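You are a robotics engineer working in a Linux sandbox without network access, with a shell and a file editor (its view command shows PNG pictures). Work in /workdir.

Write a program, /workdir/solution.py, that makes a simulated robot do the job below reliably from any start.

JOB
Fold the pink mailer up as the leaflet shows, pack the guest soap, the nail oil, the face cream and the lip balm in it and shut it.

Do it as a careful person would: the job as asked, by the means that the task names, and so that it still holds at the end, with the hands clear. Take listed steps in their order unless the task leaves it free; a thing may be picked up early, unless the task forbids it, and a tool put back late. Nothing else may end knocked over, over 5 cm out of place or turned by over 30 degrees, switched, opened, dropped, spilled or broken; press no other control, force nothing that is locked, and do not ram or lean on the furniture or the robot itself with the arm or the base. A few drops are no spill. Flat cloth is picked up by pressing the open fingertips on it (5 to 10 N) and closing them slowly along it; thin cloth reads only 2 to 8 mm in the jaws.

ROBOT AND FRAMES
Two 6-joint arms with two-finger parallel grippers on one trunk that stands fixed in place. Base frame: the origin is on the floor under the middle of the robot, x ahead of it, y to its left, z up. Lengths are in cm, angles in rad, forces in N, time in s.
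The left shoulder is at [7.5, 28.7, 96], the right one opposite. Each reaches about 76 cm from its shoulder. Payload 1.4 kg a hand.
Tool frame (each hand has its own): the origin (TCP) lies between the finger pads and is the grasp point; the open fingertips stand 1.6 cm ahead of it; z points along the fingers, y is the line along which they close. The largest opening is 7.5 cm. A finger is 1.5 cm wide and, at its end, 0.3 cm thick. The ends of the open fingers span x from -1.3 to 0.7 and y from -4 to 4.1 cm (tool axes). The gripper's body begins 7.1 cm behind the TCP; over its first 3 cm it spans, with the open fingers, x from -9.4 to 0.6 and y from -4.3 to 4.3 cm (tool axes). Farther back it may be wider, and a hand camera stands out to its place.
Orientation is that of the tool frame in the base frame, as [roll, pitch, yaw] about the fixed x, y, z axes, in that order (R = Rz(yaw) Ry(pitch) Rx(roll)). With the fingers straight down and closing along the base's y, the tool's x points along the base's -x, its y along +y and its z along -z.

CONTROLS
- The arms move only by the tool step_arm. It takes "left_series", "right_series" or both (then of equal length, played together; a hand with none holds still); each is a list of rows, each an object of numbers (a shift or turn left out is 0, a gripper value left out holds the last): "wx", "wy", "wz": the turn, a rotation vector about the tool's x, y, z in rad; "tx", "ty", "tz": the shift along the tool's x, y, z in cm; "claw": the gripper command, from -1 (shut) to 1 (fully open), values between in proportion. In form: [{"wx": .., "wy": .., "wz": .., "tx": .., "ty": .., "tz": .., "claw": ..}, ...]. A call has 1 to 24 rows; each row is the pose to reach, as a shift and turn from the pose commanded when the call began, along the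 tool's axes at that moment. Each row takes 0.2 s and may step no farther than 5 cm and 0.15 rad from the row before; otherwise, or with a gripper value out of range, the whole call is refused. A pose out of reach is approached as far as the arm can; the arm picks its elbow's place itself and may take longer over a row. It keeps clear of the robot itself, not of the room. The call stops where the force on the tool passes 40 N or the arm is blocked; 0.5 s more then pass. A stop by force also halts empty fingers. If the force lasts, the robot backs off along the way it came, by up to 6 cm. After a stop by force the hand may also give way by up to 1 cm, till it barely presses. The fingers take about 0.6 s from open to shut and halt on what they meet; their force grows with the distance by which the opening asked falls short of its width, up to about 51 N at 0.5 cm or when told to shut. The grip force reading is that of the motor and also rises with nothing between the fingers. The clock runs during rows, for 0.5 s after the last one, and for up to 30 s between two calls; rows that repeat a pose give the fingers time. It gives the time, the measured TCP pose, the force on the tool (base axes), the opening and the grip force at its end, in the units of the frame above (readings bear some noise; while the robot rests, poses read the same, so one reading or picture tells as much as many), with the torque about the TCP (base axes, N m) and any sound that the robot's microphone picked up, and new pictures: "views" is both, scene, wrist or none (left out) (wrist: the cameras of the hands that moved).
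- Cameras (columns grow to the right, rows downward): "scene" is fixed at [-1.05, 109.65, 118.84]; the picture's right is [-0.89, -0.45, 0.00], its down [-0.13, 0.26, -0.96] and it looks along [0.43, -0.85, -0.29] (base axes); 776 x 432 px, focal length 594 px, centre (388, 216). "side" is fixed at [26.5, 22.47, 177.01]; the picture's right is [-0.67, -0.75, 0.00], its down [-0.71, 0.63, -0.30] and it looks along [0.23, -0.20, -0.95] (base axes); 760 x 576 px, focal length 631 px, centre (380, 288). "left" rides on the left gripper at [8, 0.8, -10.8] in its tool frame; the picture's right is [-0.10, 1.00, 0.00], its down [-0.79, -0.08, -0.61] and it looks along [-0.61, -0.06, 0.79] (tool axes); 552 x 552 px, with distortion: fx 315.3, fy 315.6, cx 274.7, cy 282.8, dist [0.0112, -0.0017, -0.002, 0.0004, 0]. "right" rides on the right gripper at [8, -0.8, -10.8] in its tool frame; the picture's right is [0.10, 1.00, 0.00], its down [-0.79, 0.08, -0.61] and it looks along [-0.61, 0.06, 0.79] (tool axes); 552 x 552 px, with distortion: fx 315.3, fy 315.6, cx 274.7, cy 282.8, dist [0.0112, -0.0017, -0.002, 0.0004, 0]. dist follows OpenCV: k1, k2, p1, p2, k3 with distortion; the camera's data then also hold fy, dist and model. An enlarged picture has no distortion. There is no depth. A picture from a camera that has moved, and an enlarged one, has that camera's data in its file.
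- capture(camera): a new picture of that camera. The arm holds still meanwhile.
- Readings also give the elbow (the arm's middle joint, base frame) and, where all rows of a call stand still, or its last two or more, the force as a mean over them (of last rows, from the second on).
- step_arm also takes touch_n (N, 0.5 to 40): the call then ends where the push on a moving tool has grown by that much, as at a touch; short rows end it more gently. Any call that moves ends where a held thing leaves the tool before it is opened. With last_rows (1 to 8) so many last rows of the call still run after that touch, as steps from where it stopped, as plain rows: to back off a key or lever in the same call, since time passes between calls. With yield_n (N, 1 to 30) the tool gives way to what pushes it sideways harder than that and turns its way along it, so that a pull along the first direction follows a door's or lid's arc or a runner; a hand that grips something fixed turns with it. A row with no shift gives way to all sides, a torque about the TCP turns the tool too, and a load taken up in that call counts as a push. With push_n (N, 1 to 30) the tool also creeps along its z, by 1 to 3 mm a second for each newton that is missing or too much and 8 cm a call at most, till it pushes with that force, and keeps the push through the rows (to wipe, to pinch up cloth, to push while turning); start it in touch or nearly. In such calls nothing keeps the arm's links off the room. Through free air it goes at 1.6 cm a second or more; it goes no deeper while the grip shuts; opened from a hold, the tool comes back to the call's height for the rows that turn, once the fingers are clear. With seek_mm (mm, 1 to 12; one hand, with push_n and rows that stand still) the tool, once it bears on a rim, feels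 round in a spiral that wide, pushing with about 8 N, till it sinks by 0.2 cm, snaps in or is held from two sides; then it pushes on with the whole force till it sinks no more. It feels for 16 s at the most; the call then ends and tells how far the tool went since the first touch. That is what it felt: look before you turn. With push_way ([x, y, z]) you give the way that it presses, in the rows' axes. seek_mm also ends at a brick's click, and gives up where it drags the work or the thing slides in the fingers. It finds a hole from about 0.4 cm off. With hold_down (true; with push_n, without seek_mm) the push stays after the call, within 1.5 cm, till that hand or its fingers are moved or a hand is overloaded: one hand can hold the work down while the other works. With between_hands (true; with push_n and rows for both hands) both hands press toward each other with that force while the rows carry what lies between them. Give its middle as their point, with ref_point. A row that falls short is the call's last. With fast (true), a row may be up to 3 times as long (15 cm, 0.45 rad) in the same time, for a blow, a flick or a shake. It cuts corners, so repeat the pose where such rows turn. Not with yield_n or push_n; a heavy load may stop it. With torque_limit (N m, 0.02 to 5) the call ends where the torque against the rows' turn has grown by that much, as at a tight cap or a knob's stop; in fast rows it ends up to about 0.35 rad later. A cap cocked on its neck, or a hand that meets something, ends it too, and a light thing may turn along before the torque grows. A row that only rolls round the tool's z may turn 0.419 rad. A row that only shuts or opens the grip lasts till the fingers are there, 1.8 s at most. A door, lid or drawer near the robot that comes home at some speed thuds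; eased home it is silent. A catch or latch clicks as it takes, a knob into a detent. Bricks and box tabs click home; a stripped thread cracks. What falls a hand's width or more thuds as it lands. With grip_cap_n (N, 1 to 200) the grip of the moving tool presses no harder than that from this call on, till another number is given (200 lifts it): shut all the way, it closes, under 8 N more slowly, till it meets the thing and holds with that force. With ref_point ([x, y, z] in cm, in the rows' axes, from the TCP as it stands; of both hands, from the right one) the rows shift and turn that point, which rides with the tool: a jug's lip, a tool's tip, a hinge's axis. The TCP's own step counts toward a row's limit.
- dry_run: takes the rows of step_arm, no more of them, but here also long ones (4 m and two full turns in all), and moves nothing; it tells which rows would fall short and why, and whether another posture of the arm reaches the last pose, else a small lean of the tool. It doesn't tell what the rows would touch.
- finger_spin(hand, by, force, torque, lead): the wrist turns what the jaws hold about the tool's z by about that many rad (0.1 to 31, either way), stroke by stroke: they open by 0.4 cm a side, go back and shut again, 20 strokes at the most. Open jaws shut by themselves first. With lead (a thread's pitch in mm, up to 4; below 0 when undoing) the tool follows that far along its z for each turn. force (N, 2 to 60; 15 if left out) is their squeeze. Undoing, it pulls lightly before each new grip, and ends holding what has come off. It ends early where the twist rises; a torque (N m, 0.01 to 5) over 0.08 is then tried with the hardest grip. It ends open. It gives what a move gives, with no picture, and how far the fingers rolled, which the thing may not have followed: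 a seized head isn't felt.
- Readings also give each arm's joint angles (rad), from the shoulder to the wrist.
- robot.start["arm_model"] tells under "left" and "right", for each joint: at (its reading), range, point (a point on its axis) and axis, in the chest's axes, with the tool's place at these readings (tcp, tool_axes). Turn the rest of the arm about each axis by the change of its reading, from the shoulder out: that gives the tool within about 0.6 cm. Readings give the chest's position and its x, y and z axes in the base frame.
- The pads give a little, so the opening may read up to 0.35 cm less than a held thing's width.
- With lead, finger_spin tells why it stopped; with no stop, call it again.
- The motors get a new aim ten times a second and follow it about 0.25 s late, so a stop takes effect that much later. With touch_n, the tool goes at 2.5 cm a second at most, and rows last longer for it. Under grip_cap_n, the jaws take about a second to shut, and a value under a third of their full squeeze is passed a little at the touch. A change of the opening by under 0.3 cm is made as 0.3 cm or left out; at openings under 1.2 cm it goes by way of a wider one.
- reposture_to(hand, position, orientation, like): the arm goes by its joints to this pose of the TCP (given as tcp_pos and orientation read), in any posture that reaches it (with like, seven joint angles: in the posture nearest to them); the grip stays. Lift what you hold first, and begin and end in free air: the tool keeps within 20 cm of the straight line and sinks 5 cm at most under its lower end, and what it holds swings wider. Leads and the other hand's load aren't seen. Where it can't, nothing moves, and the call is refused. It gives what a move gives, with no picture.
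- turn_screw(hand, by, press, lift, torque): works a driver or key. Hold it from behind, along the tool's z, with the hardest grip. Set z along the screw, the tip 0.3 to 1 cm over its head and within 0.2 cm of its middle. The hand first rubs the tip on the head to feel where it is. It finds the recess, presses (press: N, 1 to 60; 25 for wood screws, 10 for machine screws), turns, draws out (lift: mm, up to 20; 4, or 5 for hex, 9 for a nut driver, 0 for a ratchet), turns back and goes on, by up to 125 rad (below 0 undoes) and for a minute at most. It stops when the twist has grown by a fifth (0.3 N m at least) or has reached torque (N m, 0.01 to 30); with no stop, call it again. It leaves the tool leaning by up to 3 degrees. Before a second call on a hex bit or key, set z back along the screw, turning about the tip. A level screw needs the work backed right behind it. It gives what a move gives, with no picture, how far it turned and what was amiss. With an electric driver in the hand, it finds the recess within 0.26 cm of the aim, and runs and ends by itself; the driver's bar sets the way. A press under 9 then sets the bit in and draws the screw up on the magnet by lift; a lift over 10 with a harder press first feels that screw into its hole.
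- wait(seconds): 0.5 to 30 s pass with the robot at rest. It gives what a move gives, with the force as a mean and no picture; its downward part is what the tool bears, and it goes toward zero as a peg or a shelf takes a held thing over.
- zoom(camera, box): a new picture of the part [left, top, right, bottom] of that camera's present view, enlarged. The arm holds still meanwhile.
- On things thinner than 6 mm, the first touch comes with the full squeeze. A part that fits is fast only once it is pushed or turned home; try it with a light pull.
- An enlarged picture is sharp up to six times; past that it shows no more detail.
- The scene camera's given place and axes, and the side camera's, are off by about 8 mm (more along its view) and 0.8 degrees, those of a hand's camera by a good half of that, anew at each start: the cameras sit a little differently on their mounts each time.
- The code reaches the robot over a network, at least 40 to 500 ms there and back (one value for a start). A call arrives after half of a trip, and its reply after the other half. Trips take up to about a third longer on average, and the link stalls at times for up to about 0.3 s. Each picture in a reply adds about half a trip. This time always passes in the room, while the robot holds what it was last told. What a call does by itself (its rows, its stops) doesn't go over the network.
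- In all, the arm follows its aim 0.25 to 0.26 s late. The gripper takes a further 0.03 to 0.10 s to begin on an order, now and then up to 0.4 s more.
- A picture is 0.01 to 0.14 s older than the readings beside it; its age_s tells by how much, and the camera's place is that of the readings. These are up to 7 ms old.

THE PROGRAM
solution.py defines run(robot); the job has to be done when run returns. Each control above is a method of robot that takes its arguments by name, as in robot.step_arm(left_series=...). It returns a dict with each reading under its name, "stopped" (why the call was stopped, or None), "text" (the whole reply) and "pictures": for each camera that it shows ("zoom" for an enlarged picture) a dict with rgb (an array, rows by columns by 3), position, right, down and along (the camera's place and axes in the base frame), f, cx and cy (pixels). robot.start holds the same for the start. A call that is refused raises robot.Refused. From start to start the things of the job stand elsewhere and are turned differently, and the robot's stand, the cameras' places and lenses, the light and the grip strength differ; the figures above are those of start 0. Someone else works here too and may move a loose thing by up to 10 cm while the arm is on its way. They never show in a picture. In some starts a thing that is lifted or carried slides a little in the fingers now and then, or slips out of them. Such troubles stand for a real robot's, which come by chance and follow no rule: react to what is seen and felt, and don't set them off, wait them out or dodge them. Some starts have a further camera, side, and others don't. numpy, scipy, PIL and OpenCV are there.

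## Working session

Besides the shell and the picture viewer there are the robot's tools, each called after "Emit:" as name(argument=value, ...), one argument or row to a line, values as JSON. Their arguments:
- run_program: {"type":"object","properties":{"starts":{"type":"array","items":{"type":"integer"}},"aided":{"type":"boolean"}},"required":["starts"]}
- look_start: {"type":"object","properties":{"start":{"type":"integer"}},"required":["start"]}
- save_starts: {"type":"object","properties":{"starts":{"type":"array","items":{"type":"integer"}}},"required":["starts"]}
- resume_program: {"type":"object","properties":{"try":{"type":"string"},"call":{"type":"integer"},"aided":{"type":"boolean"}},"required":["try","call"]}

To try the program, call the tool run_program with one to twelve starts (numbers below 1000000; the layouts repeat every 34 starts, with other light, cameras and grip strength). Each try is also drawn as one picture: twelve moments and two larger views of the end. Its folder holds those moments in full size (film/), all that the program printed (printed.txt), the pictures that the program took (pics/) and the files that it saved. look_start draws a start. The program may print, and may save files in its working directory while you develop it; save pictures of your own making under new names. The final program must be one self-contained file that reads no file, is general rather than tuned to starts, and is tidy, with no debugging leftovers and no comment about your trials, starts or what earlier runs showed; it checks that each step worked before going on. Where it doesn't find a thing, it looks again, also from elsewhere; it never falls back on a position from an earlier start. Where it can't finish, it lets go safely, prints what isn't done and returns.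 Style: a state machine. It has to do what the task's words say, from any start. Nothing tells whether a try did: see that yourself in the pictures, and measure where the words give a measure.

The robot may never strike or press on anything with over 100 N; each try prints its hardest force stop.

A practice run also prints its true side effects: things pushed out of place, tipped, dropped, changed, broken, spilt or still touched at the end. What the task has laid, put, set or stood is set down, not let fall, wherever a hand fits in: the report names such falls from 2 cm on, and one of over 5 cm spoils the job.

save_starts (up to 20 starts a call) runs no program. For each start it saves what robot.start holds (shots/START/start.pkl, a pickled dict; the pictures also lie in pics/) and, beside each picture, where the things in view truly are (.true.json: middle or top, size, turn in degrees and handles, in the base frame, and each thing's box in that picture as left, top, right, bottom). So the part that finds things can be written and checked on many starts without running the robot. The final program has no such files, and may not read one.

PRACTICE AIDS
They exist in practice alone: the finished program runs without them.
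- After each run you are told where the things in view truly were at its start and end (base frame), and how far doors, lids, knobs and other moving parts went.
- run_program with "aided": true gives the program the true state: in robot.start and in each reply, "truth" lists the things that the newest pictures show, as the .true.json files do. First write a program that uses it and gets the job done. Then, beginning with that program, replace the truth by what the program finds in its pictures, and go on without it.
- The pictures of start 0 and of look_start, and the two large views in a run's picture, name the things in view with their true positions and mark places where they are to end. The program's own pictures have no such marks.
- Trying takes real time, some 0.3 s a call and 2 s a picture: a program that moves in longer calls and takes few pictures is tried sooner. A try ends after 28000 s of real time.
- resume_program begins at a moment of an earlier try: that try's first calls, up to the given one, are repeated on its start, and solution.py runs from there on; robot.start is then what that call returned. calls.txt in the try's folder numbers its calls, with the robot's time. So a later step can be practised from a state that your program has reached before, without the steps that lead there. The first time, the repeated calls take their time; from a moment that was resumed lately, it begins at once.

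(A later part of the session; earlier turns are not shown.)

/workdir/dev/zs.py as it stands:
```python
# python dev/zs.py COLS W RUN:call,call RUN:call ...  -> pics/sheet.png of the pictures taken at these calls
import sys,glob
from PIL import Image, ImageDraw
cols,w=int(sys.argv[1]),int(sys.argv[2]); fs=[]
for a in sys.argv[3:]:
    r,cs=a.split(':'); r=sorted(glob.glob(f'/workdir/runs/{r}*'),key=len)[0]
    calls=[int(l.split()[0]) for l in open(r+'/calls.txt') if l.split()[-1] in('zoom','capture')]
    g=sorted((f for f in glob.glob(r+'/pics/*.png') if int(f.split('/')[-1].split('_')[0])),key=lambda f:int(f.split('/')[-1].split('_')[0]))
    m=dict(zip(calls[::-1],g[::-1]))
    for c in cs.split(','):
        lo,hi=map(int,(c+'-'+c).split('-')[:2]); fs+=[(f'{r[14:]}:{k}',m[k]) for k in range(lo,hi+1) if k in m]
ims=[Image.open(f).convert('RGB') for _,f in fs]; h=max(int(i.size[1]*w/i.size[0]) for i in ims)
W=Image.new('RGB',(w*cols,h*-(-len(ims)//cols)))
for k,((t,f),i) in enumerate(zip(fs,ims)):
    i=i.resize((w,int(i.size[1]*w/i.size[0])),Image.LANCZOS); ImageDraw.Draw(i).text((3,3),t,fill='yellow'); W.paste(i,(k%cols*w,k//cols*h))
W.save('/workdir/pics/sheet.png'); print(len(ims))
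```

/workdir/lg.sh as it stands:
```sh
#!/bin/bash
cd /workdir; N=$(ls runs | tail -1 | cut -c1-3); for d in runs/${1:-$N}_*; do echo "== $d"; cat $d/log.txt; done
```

```bash
cd /workdir && ./lg.sh 044 | grep -v 'track\|CHECK\|  fit' | cut -c1-230 | head -40; cat dev/dbg.py | head -70; python dev/zs.py 4 400 044_start18:309-333
```

```text
== runs/044_start18
-- rolling_side ('left',)
      6 r (35.70 24.48 -8.0) front=74 back=70 lfe=85 rfe=84 rbe=85 ro=29 err [ 0.  -0.1 -0.3] F [-0.3 -0.7  1.2] jaw 0.25
      8 r (42.89 16.15 -5.9) front=75 back=69 lfe=85 rfe=84 rbe=85 ro=29 err [-0.2  0.1 -0.4] F [ 0.  -0.5  1.3] jaw 0.25
      10 r (42.86 16.15 -5.8) front=75 back=69 lfe=85 rfe=84 rbe=85 ro=29 err [-0.1  0.1 -0.4] F [-0.3 -0.9  1.6] jaw 3.52
      12 r (42.86 16.15 -5.8) front=75 back=69 lfe=85 rfe=84 rbe=85 ro=29 err [-0.  -0.2 -0.4] F [-0.5 -0.6  1.1] jaw 3.52
668s  true (42.00 15.59 -6.4) front=75 back=69 lfe=85 rfe=84 rbe=85 ro=29 | est lbe=81 lo=27 lt=4 lw=17 
   plan left -0.36 [3.3,9.6,4.3] up[-5,1,9] cam[-9,1,-5] hold [-1.8,-9.0,2.9] up[-5,0,9] cam[-9,0,-5] call 19
      22 r (42.84 16.42 -5.3) front=92 back=69 lfe=85 rfe=89 rbe=85 ro=29 err [-0.3 -0.1 -0.5] F [ -0.5  -0.5 -13.6] jaw 0.21
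      25 l (42.87 16.40 -5.8) lfe=87 lbe=90 lo=22 lw=14 rfe=89 rbe=87 ro=26 err [-0.1  0.1 -0.1] F [-0.1  0.1 -4.4] jaw 0.21
      29 l (42.87 16.33 -5.9) lfe=90 lo=90 lt=17 li=13 lw=14 rfe=89 rbe=86 ro=26 err [ 0.2  0.1 -0. ] F [-0.8 -1.2 -0.1] jaw 4.99
      31 l (42.87 16.33 -5.9) lfe=90 lbe=90 lo=90 lt=42 li=14 lw=14 rfe=90 rbe=86 ro=26 err [0.3 0.1 0.1] F [-0.8 -0.9 -0.6] jaw 5.01
      33 l (42.87 16.33 -5.9) lfe=90 lbe=90 lo=90 lt=56 li=27 rfe=90 rbe=86 ro=26 err [0.4 0.2 0.2] F [-0.5 -0.3 -1.9] jaw 5.01
      35 l (42.87 16.33 -5.9) lfe=90 lbe=91 lo=90 lt=60 li=44 rfe=90 rbe=86 ro=26 err [0.5 0.1 0.6] F [ 1.   0.8 -4.3] jaw 5.01
      37 l (42.87 16.33 -5.9) lfe=93 lbe=91 lo=91 lt=61 li=73 rfe=90 rbe=86 ro=26 err [0.6 0.3 0.4] F [-0.9  1.4 -1.6] jaw 5.01
      39 l (42.87 16.33 -5.9) lfe=93 lbe=91 lo=91 lt=63 li=88 rfe=90 rbe=86 ro=26 err [0.7 0.2 0.5] F [-1.1  2.1 -0.9] jaw 5.01
      41 l (42.87 16.33 -5.9) lfe=92 lbe=91 lo=90 lt=63 li=102 rfe=90 rbe=86 ro=26 err [0.7 0.4 0.3] F [-0.9  1.9 -0.3] jaw 2.83
      44 l (42.97 16.40 -5.2) lfe=90 lbe=90 lo=90 lt=62 li=118 rfe=89 rbe=86 ro=26 err [0.7 0.4 0.4] F [-0.5 -0.7 -0.6] jaw 0.92
      46 l (42.90 16.40 -4.9) lfe=90 lbe=90 lo=90 lt=61 li=118 rfe=88 rbe=86 ro=26 err [-0.7  0.3 -1.4] F [-5.1 -0.6 -7.5] jaw 0.94
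      49 l (42.73 16.50 -4.0) lfe=90 lbe=90 lo=90 lt=61 li=119 rfe=88 rbe=86 ro=26 err [-1.2  0.4 -1.7] F [-4.3 -1.   7.7] jaw 0.92
      51 l (42.70 16.50 -3.7) lfe=88 lbe=82 lo=52 lt=34 li=70 lw=14 rfe=87 rbe=86 ro=26 err [-0.2 -0.5 -0.2] F [-0.1  1.5  0.4] jaw 3.98
722s  true (41.84 15.95 -4.3) lfe=86 lbe=82 lo=52 lt=34 li=70 lw=14 rfe=85 rbe=86 ro=26 | est front=87 back=83 
-- rolling_side ('right',)
   plan right -0.57 [2.3,-9.3,3.6] up[-6,0,8] cam[-8,-1,-6] hold [-1.8,9.0,2.9] up[-5,0,9] cam[-9,0,-5] call 56
      60 l (42.60 10.20 -3.1) front=72 back=81 lfe=69 lbe=72 li=91 lw=14 rfe=85 err [-0.8  0.1 -1. ] F [-3.6 -0.3 -7.6] jaw 0.21
      63 r (42.60 10.20 -3.1) front=72 back=81 lfe=69 lbe=72 li=91 rfe=85 rbe=85 ro=25 err [-1.8 -1.7 -2.6] F [ 1.   0.2 -1.4] jaw 0.0
Traceback (most recent call last):
  File "solution.py", line 1831, in run
    try: main(robot)
         ~~~~^^^^^^^
  File "solution.py", line 1837, in main
    log('--',s[0].__name__,s[1:]); b.perform(*s); b.let_go(); b.look(n=1)
                                   ~~~~~~~~~^^^^
  File "solution.py", line 1706, in perform
    return self.make(stroke, plan)
           ~~~~~~~~~^^^^^^^^^^^^^^
  File "solution.py", line 1799, in make
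    log(plan_text(st,p),'call',b.rig.robot.n); Bench.make(b,st,p)
                                               ~~~~~~~~~~^^^^^^^^
  File "solution.py", line 1571, in make

import pickle
np.set_printoptions(precision=2, suppress=True, linewidth=200)
def log(*a):
    if log.echo: print(*a)
    else:
        with open('log.txt','a') as f: print(*a,file=f)
log.echo=False
class Spy:
    """counts calls, keeps truth"""
    def __init__(s, robot): s.r=robot; s.start=robot.start; s.n=0; s.truth=robot.start.get('truth'); s.Refused=robot.Refused; s.t=0
    def __getattr__(s, k):
        f=getattr(s.r,k)
        def g(**kw):
            s.n+=1; r=f(**kw)
            if r.get('pictures'): s.truth=r.get('truth')
            s.t=r.get('time_s',s.t)
            for l in r['text'].split('\n'):
                if any(w in l.lower() for w in ('sound','heard','click','thud','short')): log('   [call',s.n,']',l[:200])
            return r
        return g
_view=Rig.view
def _saving_view(self, hand, picture=None):
    picture = picture or self.robot.capture(camera=hand)['pictures'][hand]
    v=_view(self,hand,picture); p=dict(picture); p['rgb']=cv2.imencode('.jpg',p['rgb'],[cv2.IMWRITE_JPEG_QUALITY,97,cv2.IMWRITE_JPEG_SAMPLING_FACTOR,cv2.IMWRITE_JPEG_SAMPLING_FACTOR_444])[1]
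    if not getattr(self.robot,'twin',0) == 1:
        pickle.dump(dict(pic=p,hand=hand,q=v.q,way=v.way,pose=v.pose,own=self.arms[hand].balls(),other=self.arms[OTHER[hand]].balls(),counts=self.arms[hand].balance.counts,truth=self.robot.truth,jaws=self.arms[hand].jaws),open(f'view{self.robot.n:03d}{hand[0]}.pkl','wb'))
    return v
Rig.view=_saving_view
Spy.twin=0
def true_place(truth):
    T={t['name']:t for t in truth or []}
    if 'pink mailer' not in T: return None
    m=T['pink mailer']; A=[];B=[]
    for n,p in (('front wall',(-5.68,0)),('back wall',(5.68,0)),('right outer wall',(0,-9.33)),('left outer wall',(0,9.33))):
        if 'pink mailer '+n in T: A.append(complex(*p)); B.append(complex(*T['pink mailer '+n]['pivot'][:2]))
    if len(A)<2: return np.array([*m['centre'][:2],wrap((m['yaw']+90)*DEG)])
    A=np.array(A+[0]);B=np.array(B+[complex(*m['centre'][:2])]); yaw=np.angle(((B-B.mean())*np.conj(A-A.mean())).sum()); c=B.mean()-A.mean()*np.exp(1j*yaw)
    return np.array([c.real,c.imag,yaw])
TN={'front wall':'front','back wall':'back','lid':'lid','tuck flap':'tuck'}
for _s in SIDE: TN.update({f'{_s} front ear':f'{_s} front ear',f'{_s} back ear':f'{_s} back ear',f'{_s} outer wall':f'{_s} outer',f'{_s} wall top':f'{_s} top',f'{_s} inner wall':f'{_s} inner',f'{_s} lid wing':f'{_s} wing'})
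def true_angles(truth): return {TN[t['name'][12:]]:t['now'] for t in truth or [] if 'now' in t and t['name'][12:] in TN}
def brief(d): return ' '.join(f"{''.join(w[0] for w in k.split()) if ' ' in k else k}={v:.0f}" for k,v in sorted(d.items(),key=lambda e:NAMES.index(e[0])) if abs(v)>=2.5)
def pp(p): return 'None' if p is None else f'({p[0]:.2f} {p[1]:.2f} {p[2]/DEG:.1f})'
def zoom(robot, cam, P, size):
    if not hasattr(zoom,'c'): zoom.c={}
    if cam not in zoom.c: zoom.c[cam]=robot.start['pictures'].get(cam) or robot.capture(camera=cam)['pictures'][cam]
    c=zoom.c[cam]; Q=np.array([c['right'],c['down'],c['along']])@(np.array(P)-c['position'])
    x,y=c['f']*Q[0]/Q[2]+c['cx'],c['f']*Q[1]/Q[2]+c['cy']; H,W=c['rgb'].shape[:2]
    w=c['f']*size/Q[2]/2; hh=w*H/W; x=min(max(x,w),W-w); y=min(max(y,hh),H-hh)
    return robot.zoom(camera=cam,box=[int(x-w),int(y-hh),int(x+w),int(y+hh)])
def hzoom(rig,h,P,size):
    a=rig.arms[h]; c=rig.robot.start['pictures'].get(h) or dict(f=315,cx=276,cy=276); Q=apply(inv(a.model.camera(a.q,a.way)),np.array([P]))[0]
    x,y=c['f']*Q[0]/Q[2]+c['cx'],c['f']*Q[1]/Q[2]+c['cy']; w=c['f']*size/Q[2]/2; x,y=np.clip([x,y],w,552-w)
    return rig.robot.zoom(camera=h,box=[int(x-w),int(y-w),int(x+w),int(y+w)])

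def pose_text(P): return f"{np.round((P@[0,0,TIP,1])[:3],1).tolist()} up{np.round(-P[:3,2]*10).astype(int).tolist()} cam{np.round(P[:3,0]*10).astype(int).tolist()}".replace(', ',',')
def plan_text(st,p): return f"   plan {p.hand} {p.score:.2f} {pose_text(st.keys[1].pose[p.way])}"+('' if p.hold is None else f" hold {pose_text(p.hold[0].keys[p.hold[0].pause].pose[p.hold[1]])}")
11
```

View /workdir/pics/sheet.png

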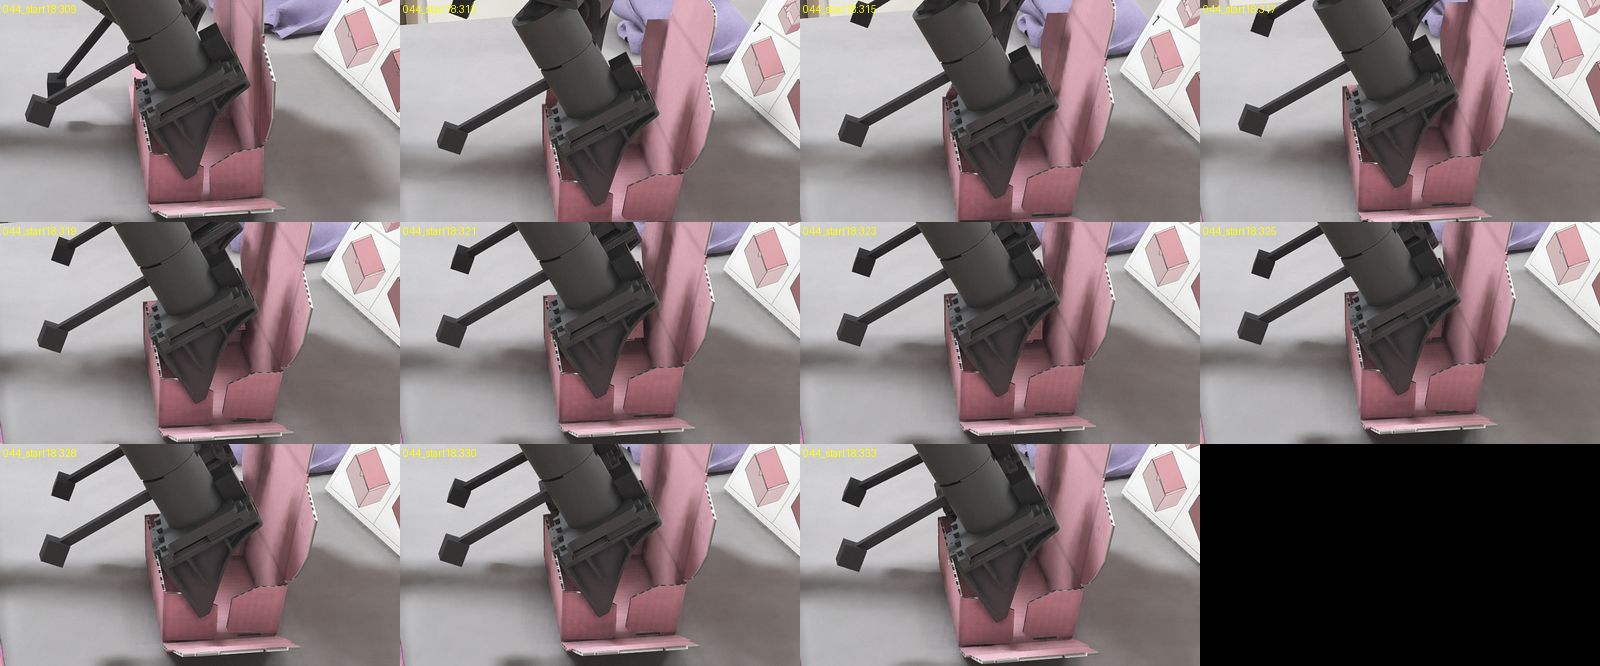

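```bash
cd /workdir; ./lg.sh 038 | grep -v 'track\|CHECK\|  fit' | cut -c1-200 | head -24; cat runs/038_start18/calls.txt | tail -45 | awk '{printf "%s:%s ",$1,$NF}'; sed -n 1,60p src/d_room.py
```

```text
== runs/038_start18
      4 l (35.68 24.48 -8.3) front=74 back=70 lfe=85 lbe=81 lo=28 rfe=84 rbe=85 ro=29 err [ 0.   0.1 -0. ] F [-1.4 -1.6  3.5] jaw 0.23
      6 l (41.28 16.00 -6.1) front=72 back=70 lfe=85 lbe=81 lo=28 rfe=84 rbe=85 ro=29 err [-0.1  0.2  0. ] F [-0.2 -0.2  0.6] jaw 0.23
      8 l (41.24 16.00 -6.3) front=72 back=70 lfe=85 lbe=81 lo=28 rfe=84 rbe=85 ro=29 err [-0.   0.1  0. ] F [-0.3 -0.1  0.4] jaw 3.5
      10 l (41.24 16.00 -6.3) front=72 back=70 lfe=85 lbe=81 lo=28 rfe=84 rbe=85 ro=29 err [-0.1  0.1 -0.2] F [-0.2 -0.1  0.5] jaw 3.5
662s  true (40.38 15.46 -7.0) front=72 back=70 lfe=85 lbe=81 lo=28 rfe=84 rbe=85 ro=29 | est lt=3 lw=17 
   plan left -1.58 [0.4,9.4,6.6] up[0,3,9] cam[0,9,-3] hold [0.6,-9.0,1.7] up[-6,0,8] cam[-8,0,-6] 0.0 call 15
      19 r (41.23 15.99 -6.2) front=72 back=70 lfe=85 rfe=84 rbe=85 ro=29 err [-0.   0.   0.2] F [ 0.4  0.1 -0.8] jaw 3.5
      22 l (41.23 16.00 -6.4) lfe=85 lbe=81 lo=28 rfe=84 rbe=85 ro=29 err [-0.1 -0.1  0. ] F [-0.2  0.1  0.4] jaw 7.5
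      24 l (41.23 16.00 -6.4) lfe=84 lbe=80 lo=28 rfe=84 rbe=85 ro=29 err [-0.4  0.1 -0.2] F [ 0.1 -0.4 -5.4] jaw 3.5
      26 r (41.23 16.00 -6.4) lfe=84 lbe=80 lo=28 rfe=90 rbe=90 ro=29 err [-0.5 -0.4 -0.8] F [ -0.2  -0.6 -13.8] jaw 0.21
      29 l (41.23 16.00 -6.4) lfe=90 lo=90 lt=14 li=12 lw=14 rfe=90 rbe=90 ro=29 err [0.3 0.1 0.3] F [ 0.1 -1.5 -1.6] jaw 4.99
      31 l (41.23 16.00 -6.4) lfe=90 lbe=93 lo=90 lt=41 li=14 rfe=90 rbe=90 ro=29 err [ 0.5 -0.1  0.3] F [-0.7 -0.5 -1.4] jaw 4.99
      33 l (41.23 16.00 -6.4) lfe=90 lbe=96 lo=90 lt=61 li=21 rfe=90 rbe=90 ro=29 err [ 0.7 -0.2  0.4] F [-1.1  0.6 -1.8] jaw 4.99
      35 l (41.23 16.00 -6.4) lfe=89 lbe=93 lo=89 lt=64 li=47 rfe=90 rbe=90 ro=29 err [ 1.  -0.   0.6] F [-2.1  1.2 -0.9] jaw 4.99
      37 l (41.23 16.00 -6.4) lfe=89 lbe=89 lo=88 lt=57 li=80 rfe=90 rbe=90 ro=29 err [1.1 0.1 0.7] F [-1.4  1.5 -1.4] jaw 4.99
      39 l (41.23 16.00 -6.4) lfe=89 lbe=89 lo=88 lt=53 li=92 rfe=88 rbe=88 ro=29 err [ 1.3 -0.2  1.2] F [ 1.8  2.9 -5.9] jaw 5.01
      41 l (41.23 16.00 -6.4) lfe=89 lbe=89 lo=89 lt=49 li=104 rfe=86 rbe=86 ro=29 err [ 1.6 -0.6  1.5] F [ 2.5  3.6 -7.2] jaw 2.69
      43 l (41.27 16.00 -6.4) lfe=90 lbe=90 lo=90 lt=51 li=123 rfe=85 rbe=84 ro=29 err [ 0.4 -0.2  0.6] F [ 1.6  0.6 -4.2] jaw 1.13
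      46 l (41.27 16.03 -6.5) lfe=85 lbe=82 lo=51 lt=32 li=68 rfe=84 rbe=84 ro=29 err [-0.2 -0.2 -0.1] F [-0.1  0.6  0.4] jaw 3.98
721s  true (40.64 15.79 -6.8) lfe=85 lo=51 lt=32 li=68 rfe=85 rbe=86 ro=29 | est front=87 back=88 lbe=81 lw=17 
   plan right -1.64 [0.2,-9.3,5.8] up[0,-3,10] cam[0,-10,-3] hold [0.6,9.0,1.7] up[-6,0,8] cam[-8,0,-6] 0.0 call 50
      54 l (42.00 15.79 -8.1) front=82 back=79 lfe=85 lbe=73 lo=40 lt=39 li=80 lw=14 err [2.8 0.6 2.6] F [ 1.7 -1.4 -7.3] jaw 3.5
      57 r (42.00 15.73 -8.0) lfe=85 lbe=73 lo=39 lt=39 li=80 lw=14 rfe=85 rbe=86 ro=29 err [ 0.1 -0.1  0.2] F [ 0.1  0.3 -0.6] jaw 3.89
325:zoom 326:step_arm 327:zoom 328:wait 329:step_arm 330:zoom 331:step_arm 332:zoom 333:step_arm 334:capture 335:step_arm 336:step_arm 337:step_arm 338:zoom 339:step_arm 340:step_arm 341:zoom 342:step_arm 343:zoom 344:step_arm 345:zoom 346:step_arm 347:step_arm 348:zoom 349:step_arm 350:zoom 351:step_arm 352:zoom 353:step_arm 354:zoom 355:step_arm 356:zoom 357:step_arm 358:zoom 359:step_arm 360:zoom 361:step_arm 362:zoom 363:wait 364:step_arm 365:zoom 366:step_arm 367:zoom 368:step_arm 369:capture 

# ---------------------------------------------------------------- keeping clear

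def _hand_balls():
    """Balls that cover a hand: x, y, z and radius in the tool frame, and the finger (-1, 0, 1) that carries each."""
    finger = ((0.15, 0.15, (0.45, -0.45)), (1.0, 0.25, (0.35, -1.1)), (2.0, 0.35, (0.25, -0.75, -1.75)),
              (3.0, 0.52, (0.1, -1.1, -2.3)), (4.0, 0.75, (-0.15, -1.5, -2.95)), (5.5, 1.1, (-0.5, -2.5, -4.5)),
              (7.0, 1.4, (-0.8, -3.2, -5.6, -8.0)))
    balls = [(x, side * radius, TIP - back, radius, side) for back, radius, xs in finger for x in xs for side in (-1, 1)]
    balls += [(x, y, -8.3, 1.5, 0) for x in (-1, -4.4, -7.8) for y in (-2.9, 0, 2.9)]
    balls += [(-4.4, 0, -12, 3.0, 0), (-4.4, 0, -16.6, 3.3, 0), (8.7, 0, -11.7, 1.7, 0), (5.5, 0, -11.5, 1.0, 0),
              (2.5, 0, -11.5, 1.0, 0)]
    return np.array(balls)


HAND_BALLS = _hand_balls()
WRIST_BALLS = np.array([(6.7, 0, -7.6, 3.7), (6.4, 0, -4.5, 3.2)])
FOREARM_BALLS = np.array([(25, 0, 5.7, 5.2), (20.5, 0, 5.8, 5.2), (15, 0, 5, 5.7), (9, 0, 4.5, 6.8), (2.5, 0, 4.5, 8.4),
                          (-0.5, 0, 0, 6.8)])
UPPER_BALLS = np.array([(0, 0, 0, 6), (0, 0, 7, 5), (0, 0, 13, 4.5), (0, 0, 19, 4.5)])
BALL_RADII = np.r_[HAND_BALLS[:, 3], WRIST_BALLS[:, 3], FOREARM_BALLS[:, 3], UPPER_BALLS[:, 3]]
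BEHIND_TIP = np.r_[TIP - HAND_BALLS[:, 2], [20] * len(WRIST_BALLS), [30] * len(FOREARM_BALLS), [60] * len(UPPER_BALLS)]


def hand_balls(pose, opening):
    return apply(pose, HAND_BALLS[:, :3] + np.asarray(opening, float)[..., None, None] / 2 * HAND_BALLS[:, 4:] * EY)


def arm_balls(model, q, opening):
    """The middles of the balls that cover an arm."""
    links = model.links(q)
    return np.concatenate([hand_balls(links[5], opening), apply(links[3], WRIST_BALLS[:, :3]),
                           apply(links[2], FOREARM_BALLS[:, :3]), apply(links[1], UPPER_BALLS[:, :3])], -2)


def _outer_balls():
    """Enough of the balls to tell how near two arms are."""
    middles, chosen = hand_balls(np.eye(4), WIDE), []
    for k in np.argsort(-HAND_BALLS[:, 3], kind='stable'):
        if all(np.linalg.norm(middles[k] - middles[j]) + HAND_BALLS[k, 3] - HAND_BALLS[j, 3] > 2.5 for j in chosen):
            chosen.append(k)
    return np.r_[chosen, 0, 1, len(HAND_BALLS):len(BALL_RADII)]


OUTER_BALLS = _outer_balls()


def gap_between(balls, others):
    """For each posture of one arm, its smallest gap to the other arm in any of its postures."""
    balls, others, radii = balls[..., OUTER_BALLS, :], others[..., OUTER_BALLS, :].reshape(-1, 3), BALL_RADII[OUTER_BALLS]
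    apart = np.unique(np.round(others / 1.5) @ [1e6, 1e3, 1] + np.resize(radii, len(others)) / 10, return_index=True)[1]
    distance = (cdist(balls.reshape(-1, 3), others[apart]) - radii[apart % len(radii)]).min(1)
    return (distance.reshape(balls.shape[:-1]) - radii).min(-1)


def body_gap(balls):
    """For each posture of an arm, its smallest gap to the robot's platform, its mast and its own upper arm."""
    x, y, z = np.moveaxis(balls, -1, 0)
    platform = np.hypot(np.maximum(x - 15.5, 0), np.maximum(np.abs(z - 86) - 4, 0))
```

```bash
cd /workdir && python dev/zs.py 2 700 038_start18:305-309; grep -n "def righting" -A25 runs/038_start18/*.py | head -50; ls runs/038_start18
```

```text
2
calls.txt
ck015.txt
ck050.txt
ck085.txt
film
film.png
log.txt
pics
printed.txt
solution.py
true013.pkl
true015.pkl
true050.pkl
true085.pkl
view013l.pkl
view015l.pkl
view050l.pkl
view085l.pkl
```

View /workdir/pics/sheet.png

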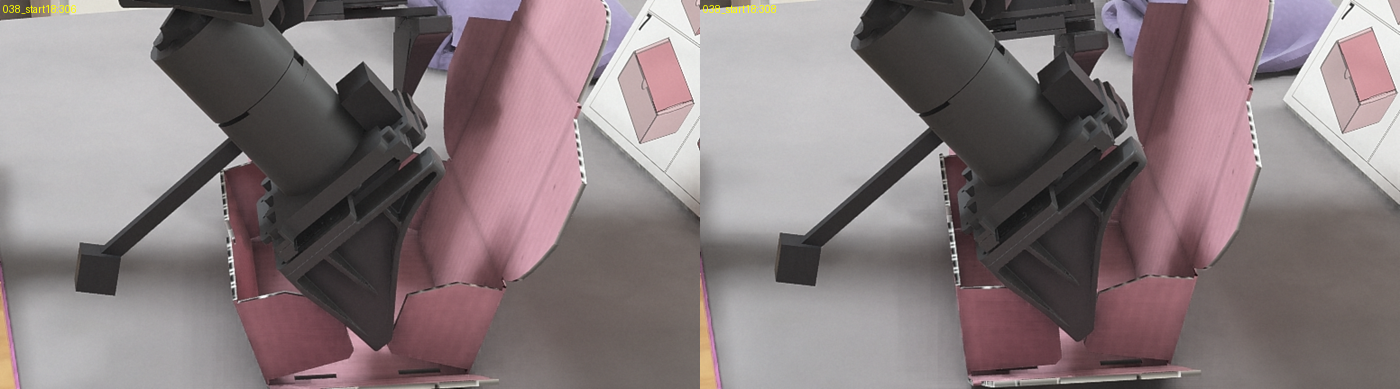

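```bash
cd /workdir && grep -n "^def " runs/038_start18/solution.py | sed -n '45,75p'; awk '/^def (pressing_ears|squaring|righting|gathering)/,/return/' runs/038_start18/solution.py | cut -c1-200
```

```text
969:def spot(u, v, z):
973:def steps(first, last, most):
978:def heading_of(direction):
982:def rest_angle(angle, dwell=0.0):
987:def effort(rest, angle):
992:def card_gaps(mailer, poses, openings, touched=(), behind=0.0):
1055:def holding_down(work, low, high):
1115:def front_edge(stroke):
1119:def turning_page(mailer, random):
1163:def raising_front(mailer, random, angle, dwell):
1169:def raising_back(mailer, random, angle, dwell):
1198:def taking_front(mailer, random, count=100):
1205:def tilting(mailer, random, side, angle):
1215:def folding_ear(mailer, random, name, angle, dwell):
1219:def pushing(mailer, random, name, radius, along, angle, dwell):
1250:def holding_ears(work, side):
1265:def standing_walls(stroke, side):
1289:def rolling_side(mailer, random, side):
1331:def sliding(forces):
1337:def worth(margins):
1676:def log(*a):
1695:def _saving_view(self, hand, picture=None):
1703:def true_place(truth):
1714:def true_angles(truth): return {TN[t['name'][12:]]:t['now'] for t in truth or [] if 'now' in t and t['name'][12:] in TN}
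1715:def brief(d): return ' '.join(f"{''.join(w[0] for w in k.split()) if ' ' in k else k}={v:.0f}" for k,v in sorted(d.items(),key=lambda e:NAMES.index(e[0])) if abs(v)>=2.5)
1716:def pp(p): return 'None' if p is None else f'({p[0]:.2f} {p[1]:.2f} {p[2]/DEG:.1f})'
1717:def zoom(robot, cam, P, size):
1724:def hzoom(rig,h,P,size):
1729:def pose_text(P): return f"{np.round((P@[0,0,TIP,1])[:3],1).tolist()} up{np.round(-P[:3,2]*10).astype(int).tolist()} cam{np.round(P[:3,0]*10).astype(int).tolist()}".replace(', ',',')
1730:def plan_text(st,p): return f"   plan {p.hand} {p.score:.2f} {pose_text(st.keys[1].pose[p.way])}"+('' if p.hold is None else f" hold {pose_text(p.hold[0].latest.pose[p.hold[1]])} {p.hold[0].latest.opening[p.hold[1]]:.1f}")
1733:def calibrate(rig, cal, hand, count):
```

```bash
cd /workdir && cat dev/ed.py dev/ck.py dev/tw.py dev/t0.py; ./lg.sh 041 | grep -v 'track\|CHECK\|  fit' | cut -c1-170 | head -30; ./lg.sh 040 | cut -c1-170 | head -14
```

```text
def sub(f,a,b,n=1):
    import glob
    f=f if '/' in f else glob.glob(f'/workdir/src/{f}_*.py')[0]
    s=open(f).read(); assert a in s,(f,a); open(f,'w').write(s.replace(a,b) if n==0 else s.replace(a,b,n))
def block(f,head,new):
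    """replace the def/class that starts with head"""
    import glob,re
    f=f if '/' in f else glob.glob(f'/workdir/src/{f}_*.py')[0]
    L=open(f).read().split('\n'); i=[k for k,l in enumerate(L) if l.lstrip().startswith(head)]; assert len(i)==1,(f,head,i); i=i[0]
    ind=len(L[i])-len(L[i].lstrip()); j=i+1
    while j<len(L) and (not L[j].strip() or len(L[j])-len(L[j].lstrip())>ind): j+=1
    while not L[j-1].strip(): j-=1
    if not new:
        while j<len(L) and not L[j].strip(): j+=1
    open(f,'w').write('\n'.join(L[:i]+(new.strip('\n').split('\n') if new else [])+L[j:]))
# exec this after ./rs.sh: gives tw,b on the twin
exec(open('/workdir/dev/tw.py').read().split('try: main')[0].replace('int(sys.argv[1])','LAYOUT'))
b=restore(tw,CK)
def survive(design,m,*a):
    add=Stroke.add; out=[]
    def add2(s,**k): add(s,**k); out.append(int((s.gaps>0).sum()))
    Stroke.add=add2; st=design(m,b.rig.random,*a); Stroke.add=add; print(design.__name__,out,'best gap',st.gaps.max().round(2)); return st
# run the current solution.py (a resume program) on the twin: python dev/tw.py LAYOUT
exec(open('/workdir/solution.py').read()); import sys,os,glob; exec(open('/workdir/dev/twin.py').read()); log.echo=True; os.chdir('/tmp')
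tw=Twin(int(sys.argv[1])); _r=restore; Spy.twin=1; checkpoint=lambda *a:0
def restore(robot,txt):
    b=_r(robot,txt); b.off=np.eye(4); b.side=False
    for k,(h,a) in enumerate(b.rig.arms.items()):
        q=joint_angles(h,a.model.tool(a.aim)) if b.holder!=h else PARKED[h]; a.model.errors[:]=0; tw.d.qpos[tw.qa[h]:][:6]=tw.d.ctrl[8*k:][:6]=a.q=a.aim=a.told=q; tw.cmd[h]=tool_pose(h,q)
    b.holder=None; tw.put(b.mailer); b.rig.note(tw.wait(.5)); return b
try: main(tw)
finally: tw.save(4,20)
exec(open('/workdir/dev/off.py').read()); exec(open('/workdir/dev/twin.py').read())
def fmap(rig,st,places=((34,8),(40,8),(46,8),(40,18),(46,25)),yaws=range(-120,150,20)):
    t=time.time(); P=Planner(rig,st); print('ways',(st.gaps>0).sum(),'/',st.count,'holds',len(P.holds[0]) if P.holds else 0,f'{time.time()-t:.1f}s'); t=time.time()
    print('        ',' '.join(f'{y:5d}' for y in yaws))
    for x,y in places:
        ps=[P.plan(np.array([x,y,a*DEG]),4) for a in yaws]; print(f'{x:3d} {y:3d} ',' '.join('    -' if p is None else f'{p.hand[0]}{-p.score:4.2f}' for p in ps))
    print(f'{time.time()-t:.1f}s')
def bench_for(n,angles={},place=None):
    tw,rig=twin_rig(n); b=Bench(rig); tw.put(tw.mailer().changed(angles,None if place is None else np.array(place)*[1,1,DEG])); tw.wait(1); b.mailer=tw.mailer()
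    def look(*a): b.mailer=tw.mailer(); tw.say()
    b.look=look; mk=b.make
    def make(st,p): print(plan_text(st,p)); b.before(); mk(st,p)
    b.make=make; b.before=lambda:0
    for h in SIDE: rig.travel(h,PARKED[h])
    return tw,rig,b
== runs/041_start18
813s  true (36.02 13.00 12.4) front=88 lfe=78 lo=12 lt=26 li=65 rfe=90 rbe=90 ro=90 rt=74 ri=105 | est back=83 lbe=82 lw=16 
   plan left -0.32 [9.2,11.4,12.3] up[-2,0,10] cam[0,-10,0] hold [-0.0,-8.8,6.4] up[0,-3,9] cam[0,-9,-3] 2.5 call 8
      11 r (36.89 13.50 13.1) front=88 back=83 lw=14 rfe=90 rbe=90 ro=90 rt=77 ri=102 err [-0.6 -0.6 -1. ] F [ -0.5   0.  -16.5] jaw 2.46
   [call 12 ] heard: click, click
      14 l (36.90 13.30 13.0) lbe=60 lt=26 li=65 lw=14 rfe=90 rbe=90 ro=90 rt=84 ri=95 err [-0.3  0.  -0.2] F [ 0.2 -0.   0.1] jaw 2.53
      17 l (36.99 13.38 12.7) front=88 back=86 lw=14 rfe=90 rbe=90 ro=90 rt=84 ri=95 err [-0.1 -0.1 -0.3] F [-0.2  0.3  0.9] jaw 2.53
840s  true (36.04 13.03 12.1) front=88 lw=14 rfe=90 rbe=90 ro=90 rt=84 ri=95 | est back=87 lfe=79 lbe=82 lo=12 lt=27 li=67 
   plan left -0.67 [-6.1,6.2,5.2] up[-4,0,9] cam[0,10,0] hold [0.5,-8.8,6.5] up[0,-4,9] cam[0,-9,-4] 2.2 call 21
      24 r (36.93 13.50 13.0) front=88 back=87 lw=14 rfe=90 ro=90 rt=84 ri=95 err [-0.7 -0.8 -1.1] F [ -0.5   0.2 -16.6] jaw 2.14
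      27 l (36.98 13.49 12.8) front=88 lfe=78 lbe=60 lo=11 li=65 rfe=90 ro=90 rt=84 ri=95 err [-0.1  0.1 -0. ] F [ 0.1 -0.2  0.1] jaw 2.53
      30 l (37.00 13.47 12.9) front=88 back=87 lfe=78 li=65 rfe=90 ro=90 rt=84 ri=95 err [ 0.1  0.2 -0. ] F [-0.9 -0.2  0.8] jaw 2.53
861s  true (36.12 13.03 12.3) front=88 back=87 lfe=78 li=65 rfe=90 ro=90 rt=84 ri=95 | est lbe=83 lo=9 lt=27 lw=15 rbe=90 
   plan left -0.32 [7.8,11.4,12.6] up[0,0,10] cam[0,-10,0] hold [-1.5,-8.8,6.4] up[0,-3,9] cam[0,-9,-3] 4.5 call 34
      38 r (37.01 13.52 12.9) front=88 back=87 rfe=90 rbe=90 ro=90 rt=84 ri=95 err [-0.7 -0.7 -1.1] F [ -0.7  -0.2 -15.9] jaw 4.46
      41 l (36.93 13.56 13.3) front=88 lid=8 lbe=60 lw=20 rfe=90 rbe=90 ro=90 rt=84 ri=95 err [ 1.  -0.1 -0.1] F [-1.7  0.7  1.3] jaw 2.51
      43 l (36.91 13.54 13.6) front=88 lid=9 lbe=60 lw=23 rfe=90 rbe=90 ro=90 rt=84 ri=95 err [ 1.5 -0.1  0.1] F [-2.2  0.6  0.7] jaw 2.51
      46 l (36.91 13.54 13.6) front=88 lw=14 rfe=90 rbe=90 ro=90 rt=84 ri=95 err [-0.1  0.1 -0.3] F [-0.  -0.3  0.8] jaw 2.53
888s  true (35.96 13.14 12.9) front=88 lw=14 rfe=90 rbe=90 ro=90 rt=84 ri=95 | est back=91 lfe=78 lbe=82 lo=4 lt=27 li=66 
time_s: 888.2
left_tcp_pos: [29.4, 21.45, 97.62]
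left_orientation: [-2.604, -0.314, -2.204]
left_wrist_force: [0.3, -0.3, 0.4]
left_torque: [0.03, 0.05, 0.02]
left_opening: 7.45
left_finger_force: 0.0
left_joint angles: [-0.157, -0.246, 0.0, 2.238, 0.944, 0.988, 0.93]
left_elbow: [1.6, 29.31, 121.61]
right_tcp_pos: [36.62, 4.99, 84.81]
right_orientation: [3.135, 0.391, -1.384]
== runs/040_start18
3 close lfe=85 lbe=41 lt=9 li=114 lw=14 rfe=90 ro=90 rt=69 ri=111 [38.97  7.36 77.85] [0.5, -0.6, 2.5] 0.94 16.4 None
5 down lfe=85 lbe=41 lt=9 li=114 lw=14 rfe=90 ro=90 rt=69 ri=111 [39.12  7.2  77.75] [-2.2, -2.9, 4.7] 0.94 16.5 None
7 down lfe=85 lbe=40 lt=11 li=112 lw=14 rfe=90 ro=90 rt=72 ri=109 [39.46  7.07 77.24] [-3.5, -4.2, 5.1] 1.03 10.5 None
9 down lfe=85 lbe=39 lt=12 li=111 lw=14 rfe=90 ro=90 rt=74 ri=106 [39.78  6.92 76.92] [-4.9, -5.8, 9.6] 1.15 15.4 None
11 down lfe=85 lbe=39 lt=12 li=111 lw=14 rfe=90 ro=90 rt=75 ri=106 [40.09  6.9  76.83] [-5.9, -7.6, 13.1] 1.15 22.4 None
13 down lfe=85 lbe=39 lt=12 li=111 lw=14 rfe=90 ro=90 rt=75 ri=105 [40.36  6.88 76.79] [-8.0, -7.7, 14.7] 1.15 23.3 None
15 down lfe=85 lbe=39 lt=12 li=111 lw=14 rfe=90 ro=90 rt=76 ri=104 [40.82  6.92 76.7 ] [-11.4, -11.5, 18.0] 1.2 24.8 None
17 up lfe=85 lbe=39 lt=10 li=113 lw=14 rfe=90 ro=90 rt=75 ri=105 [40.39  7.29 77.17] [2.5, -0.7, 4.5] 1.08 17.9 None
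19 open lfe=85 lbe=39 lt=10 li=113 lw=14 rfe=90 ro=90 rt=74 ri=105 [39.43  7.41 76.7 ] [0.4, 0.9, 0.9] 2.07 0.1 None
21 open lfe=85 lbe=39 lt=10 li=113 lw=14 rfe=90 ro=90 rt=74 ri=105 [39.39  7.34 76.65] [1.5, 0.9, 0.4] 4.97 0.0 None
23 up lfe=85 lbe=39 lt=9 li=114 lw=14 rfe=90 ro=90 rt=74 ri=105 [35.86  7.76 82.6 ] [1.3, 1.3, -0.4] 4.97 0.0 None
```

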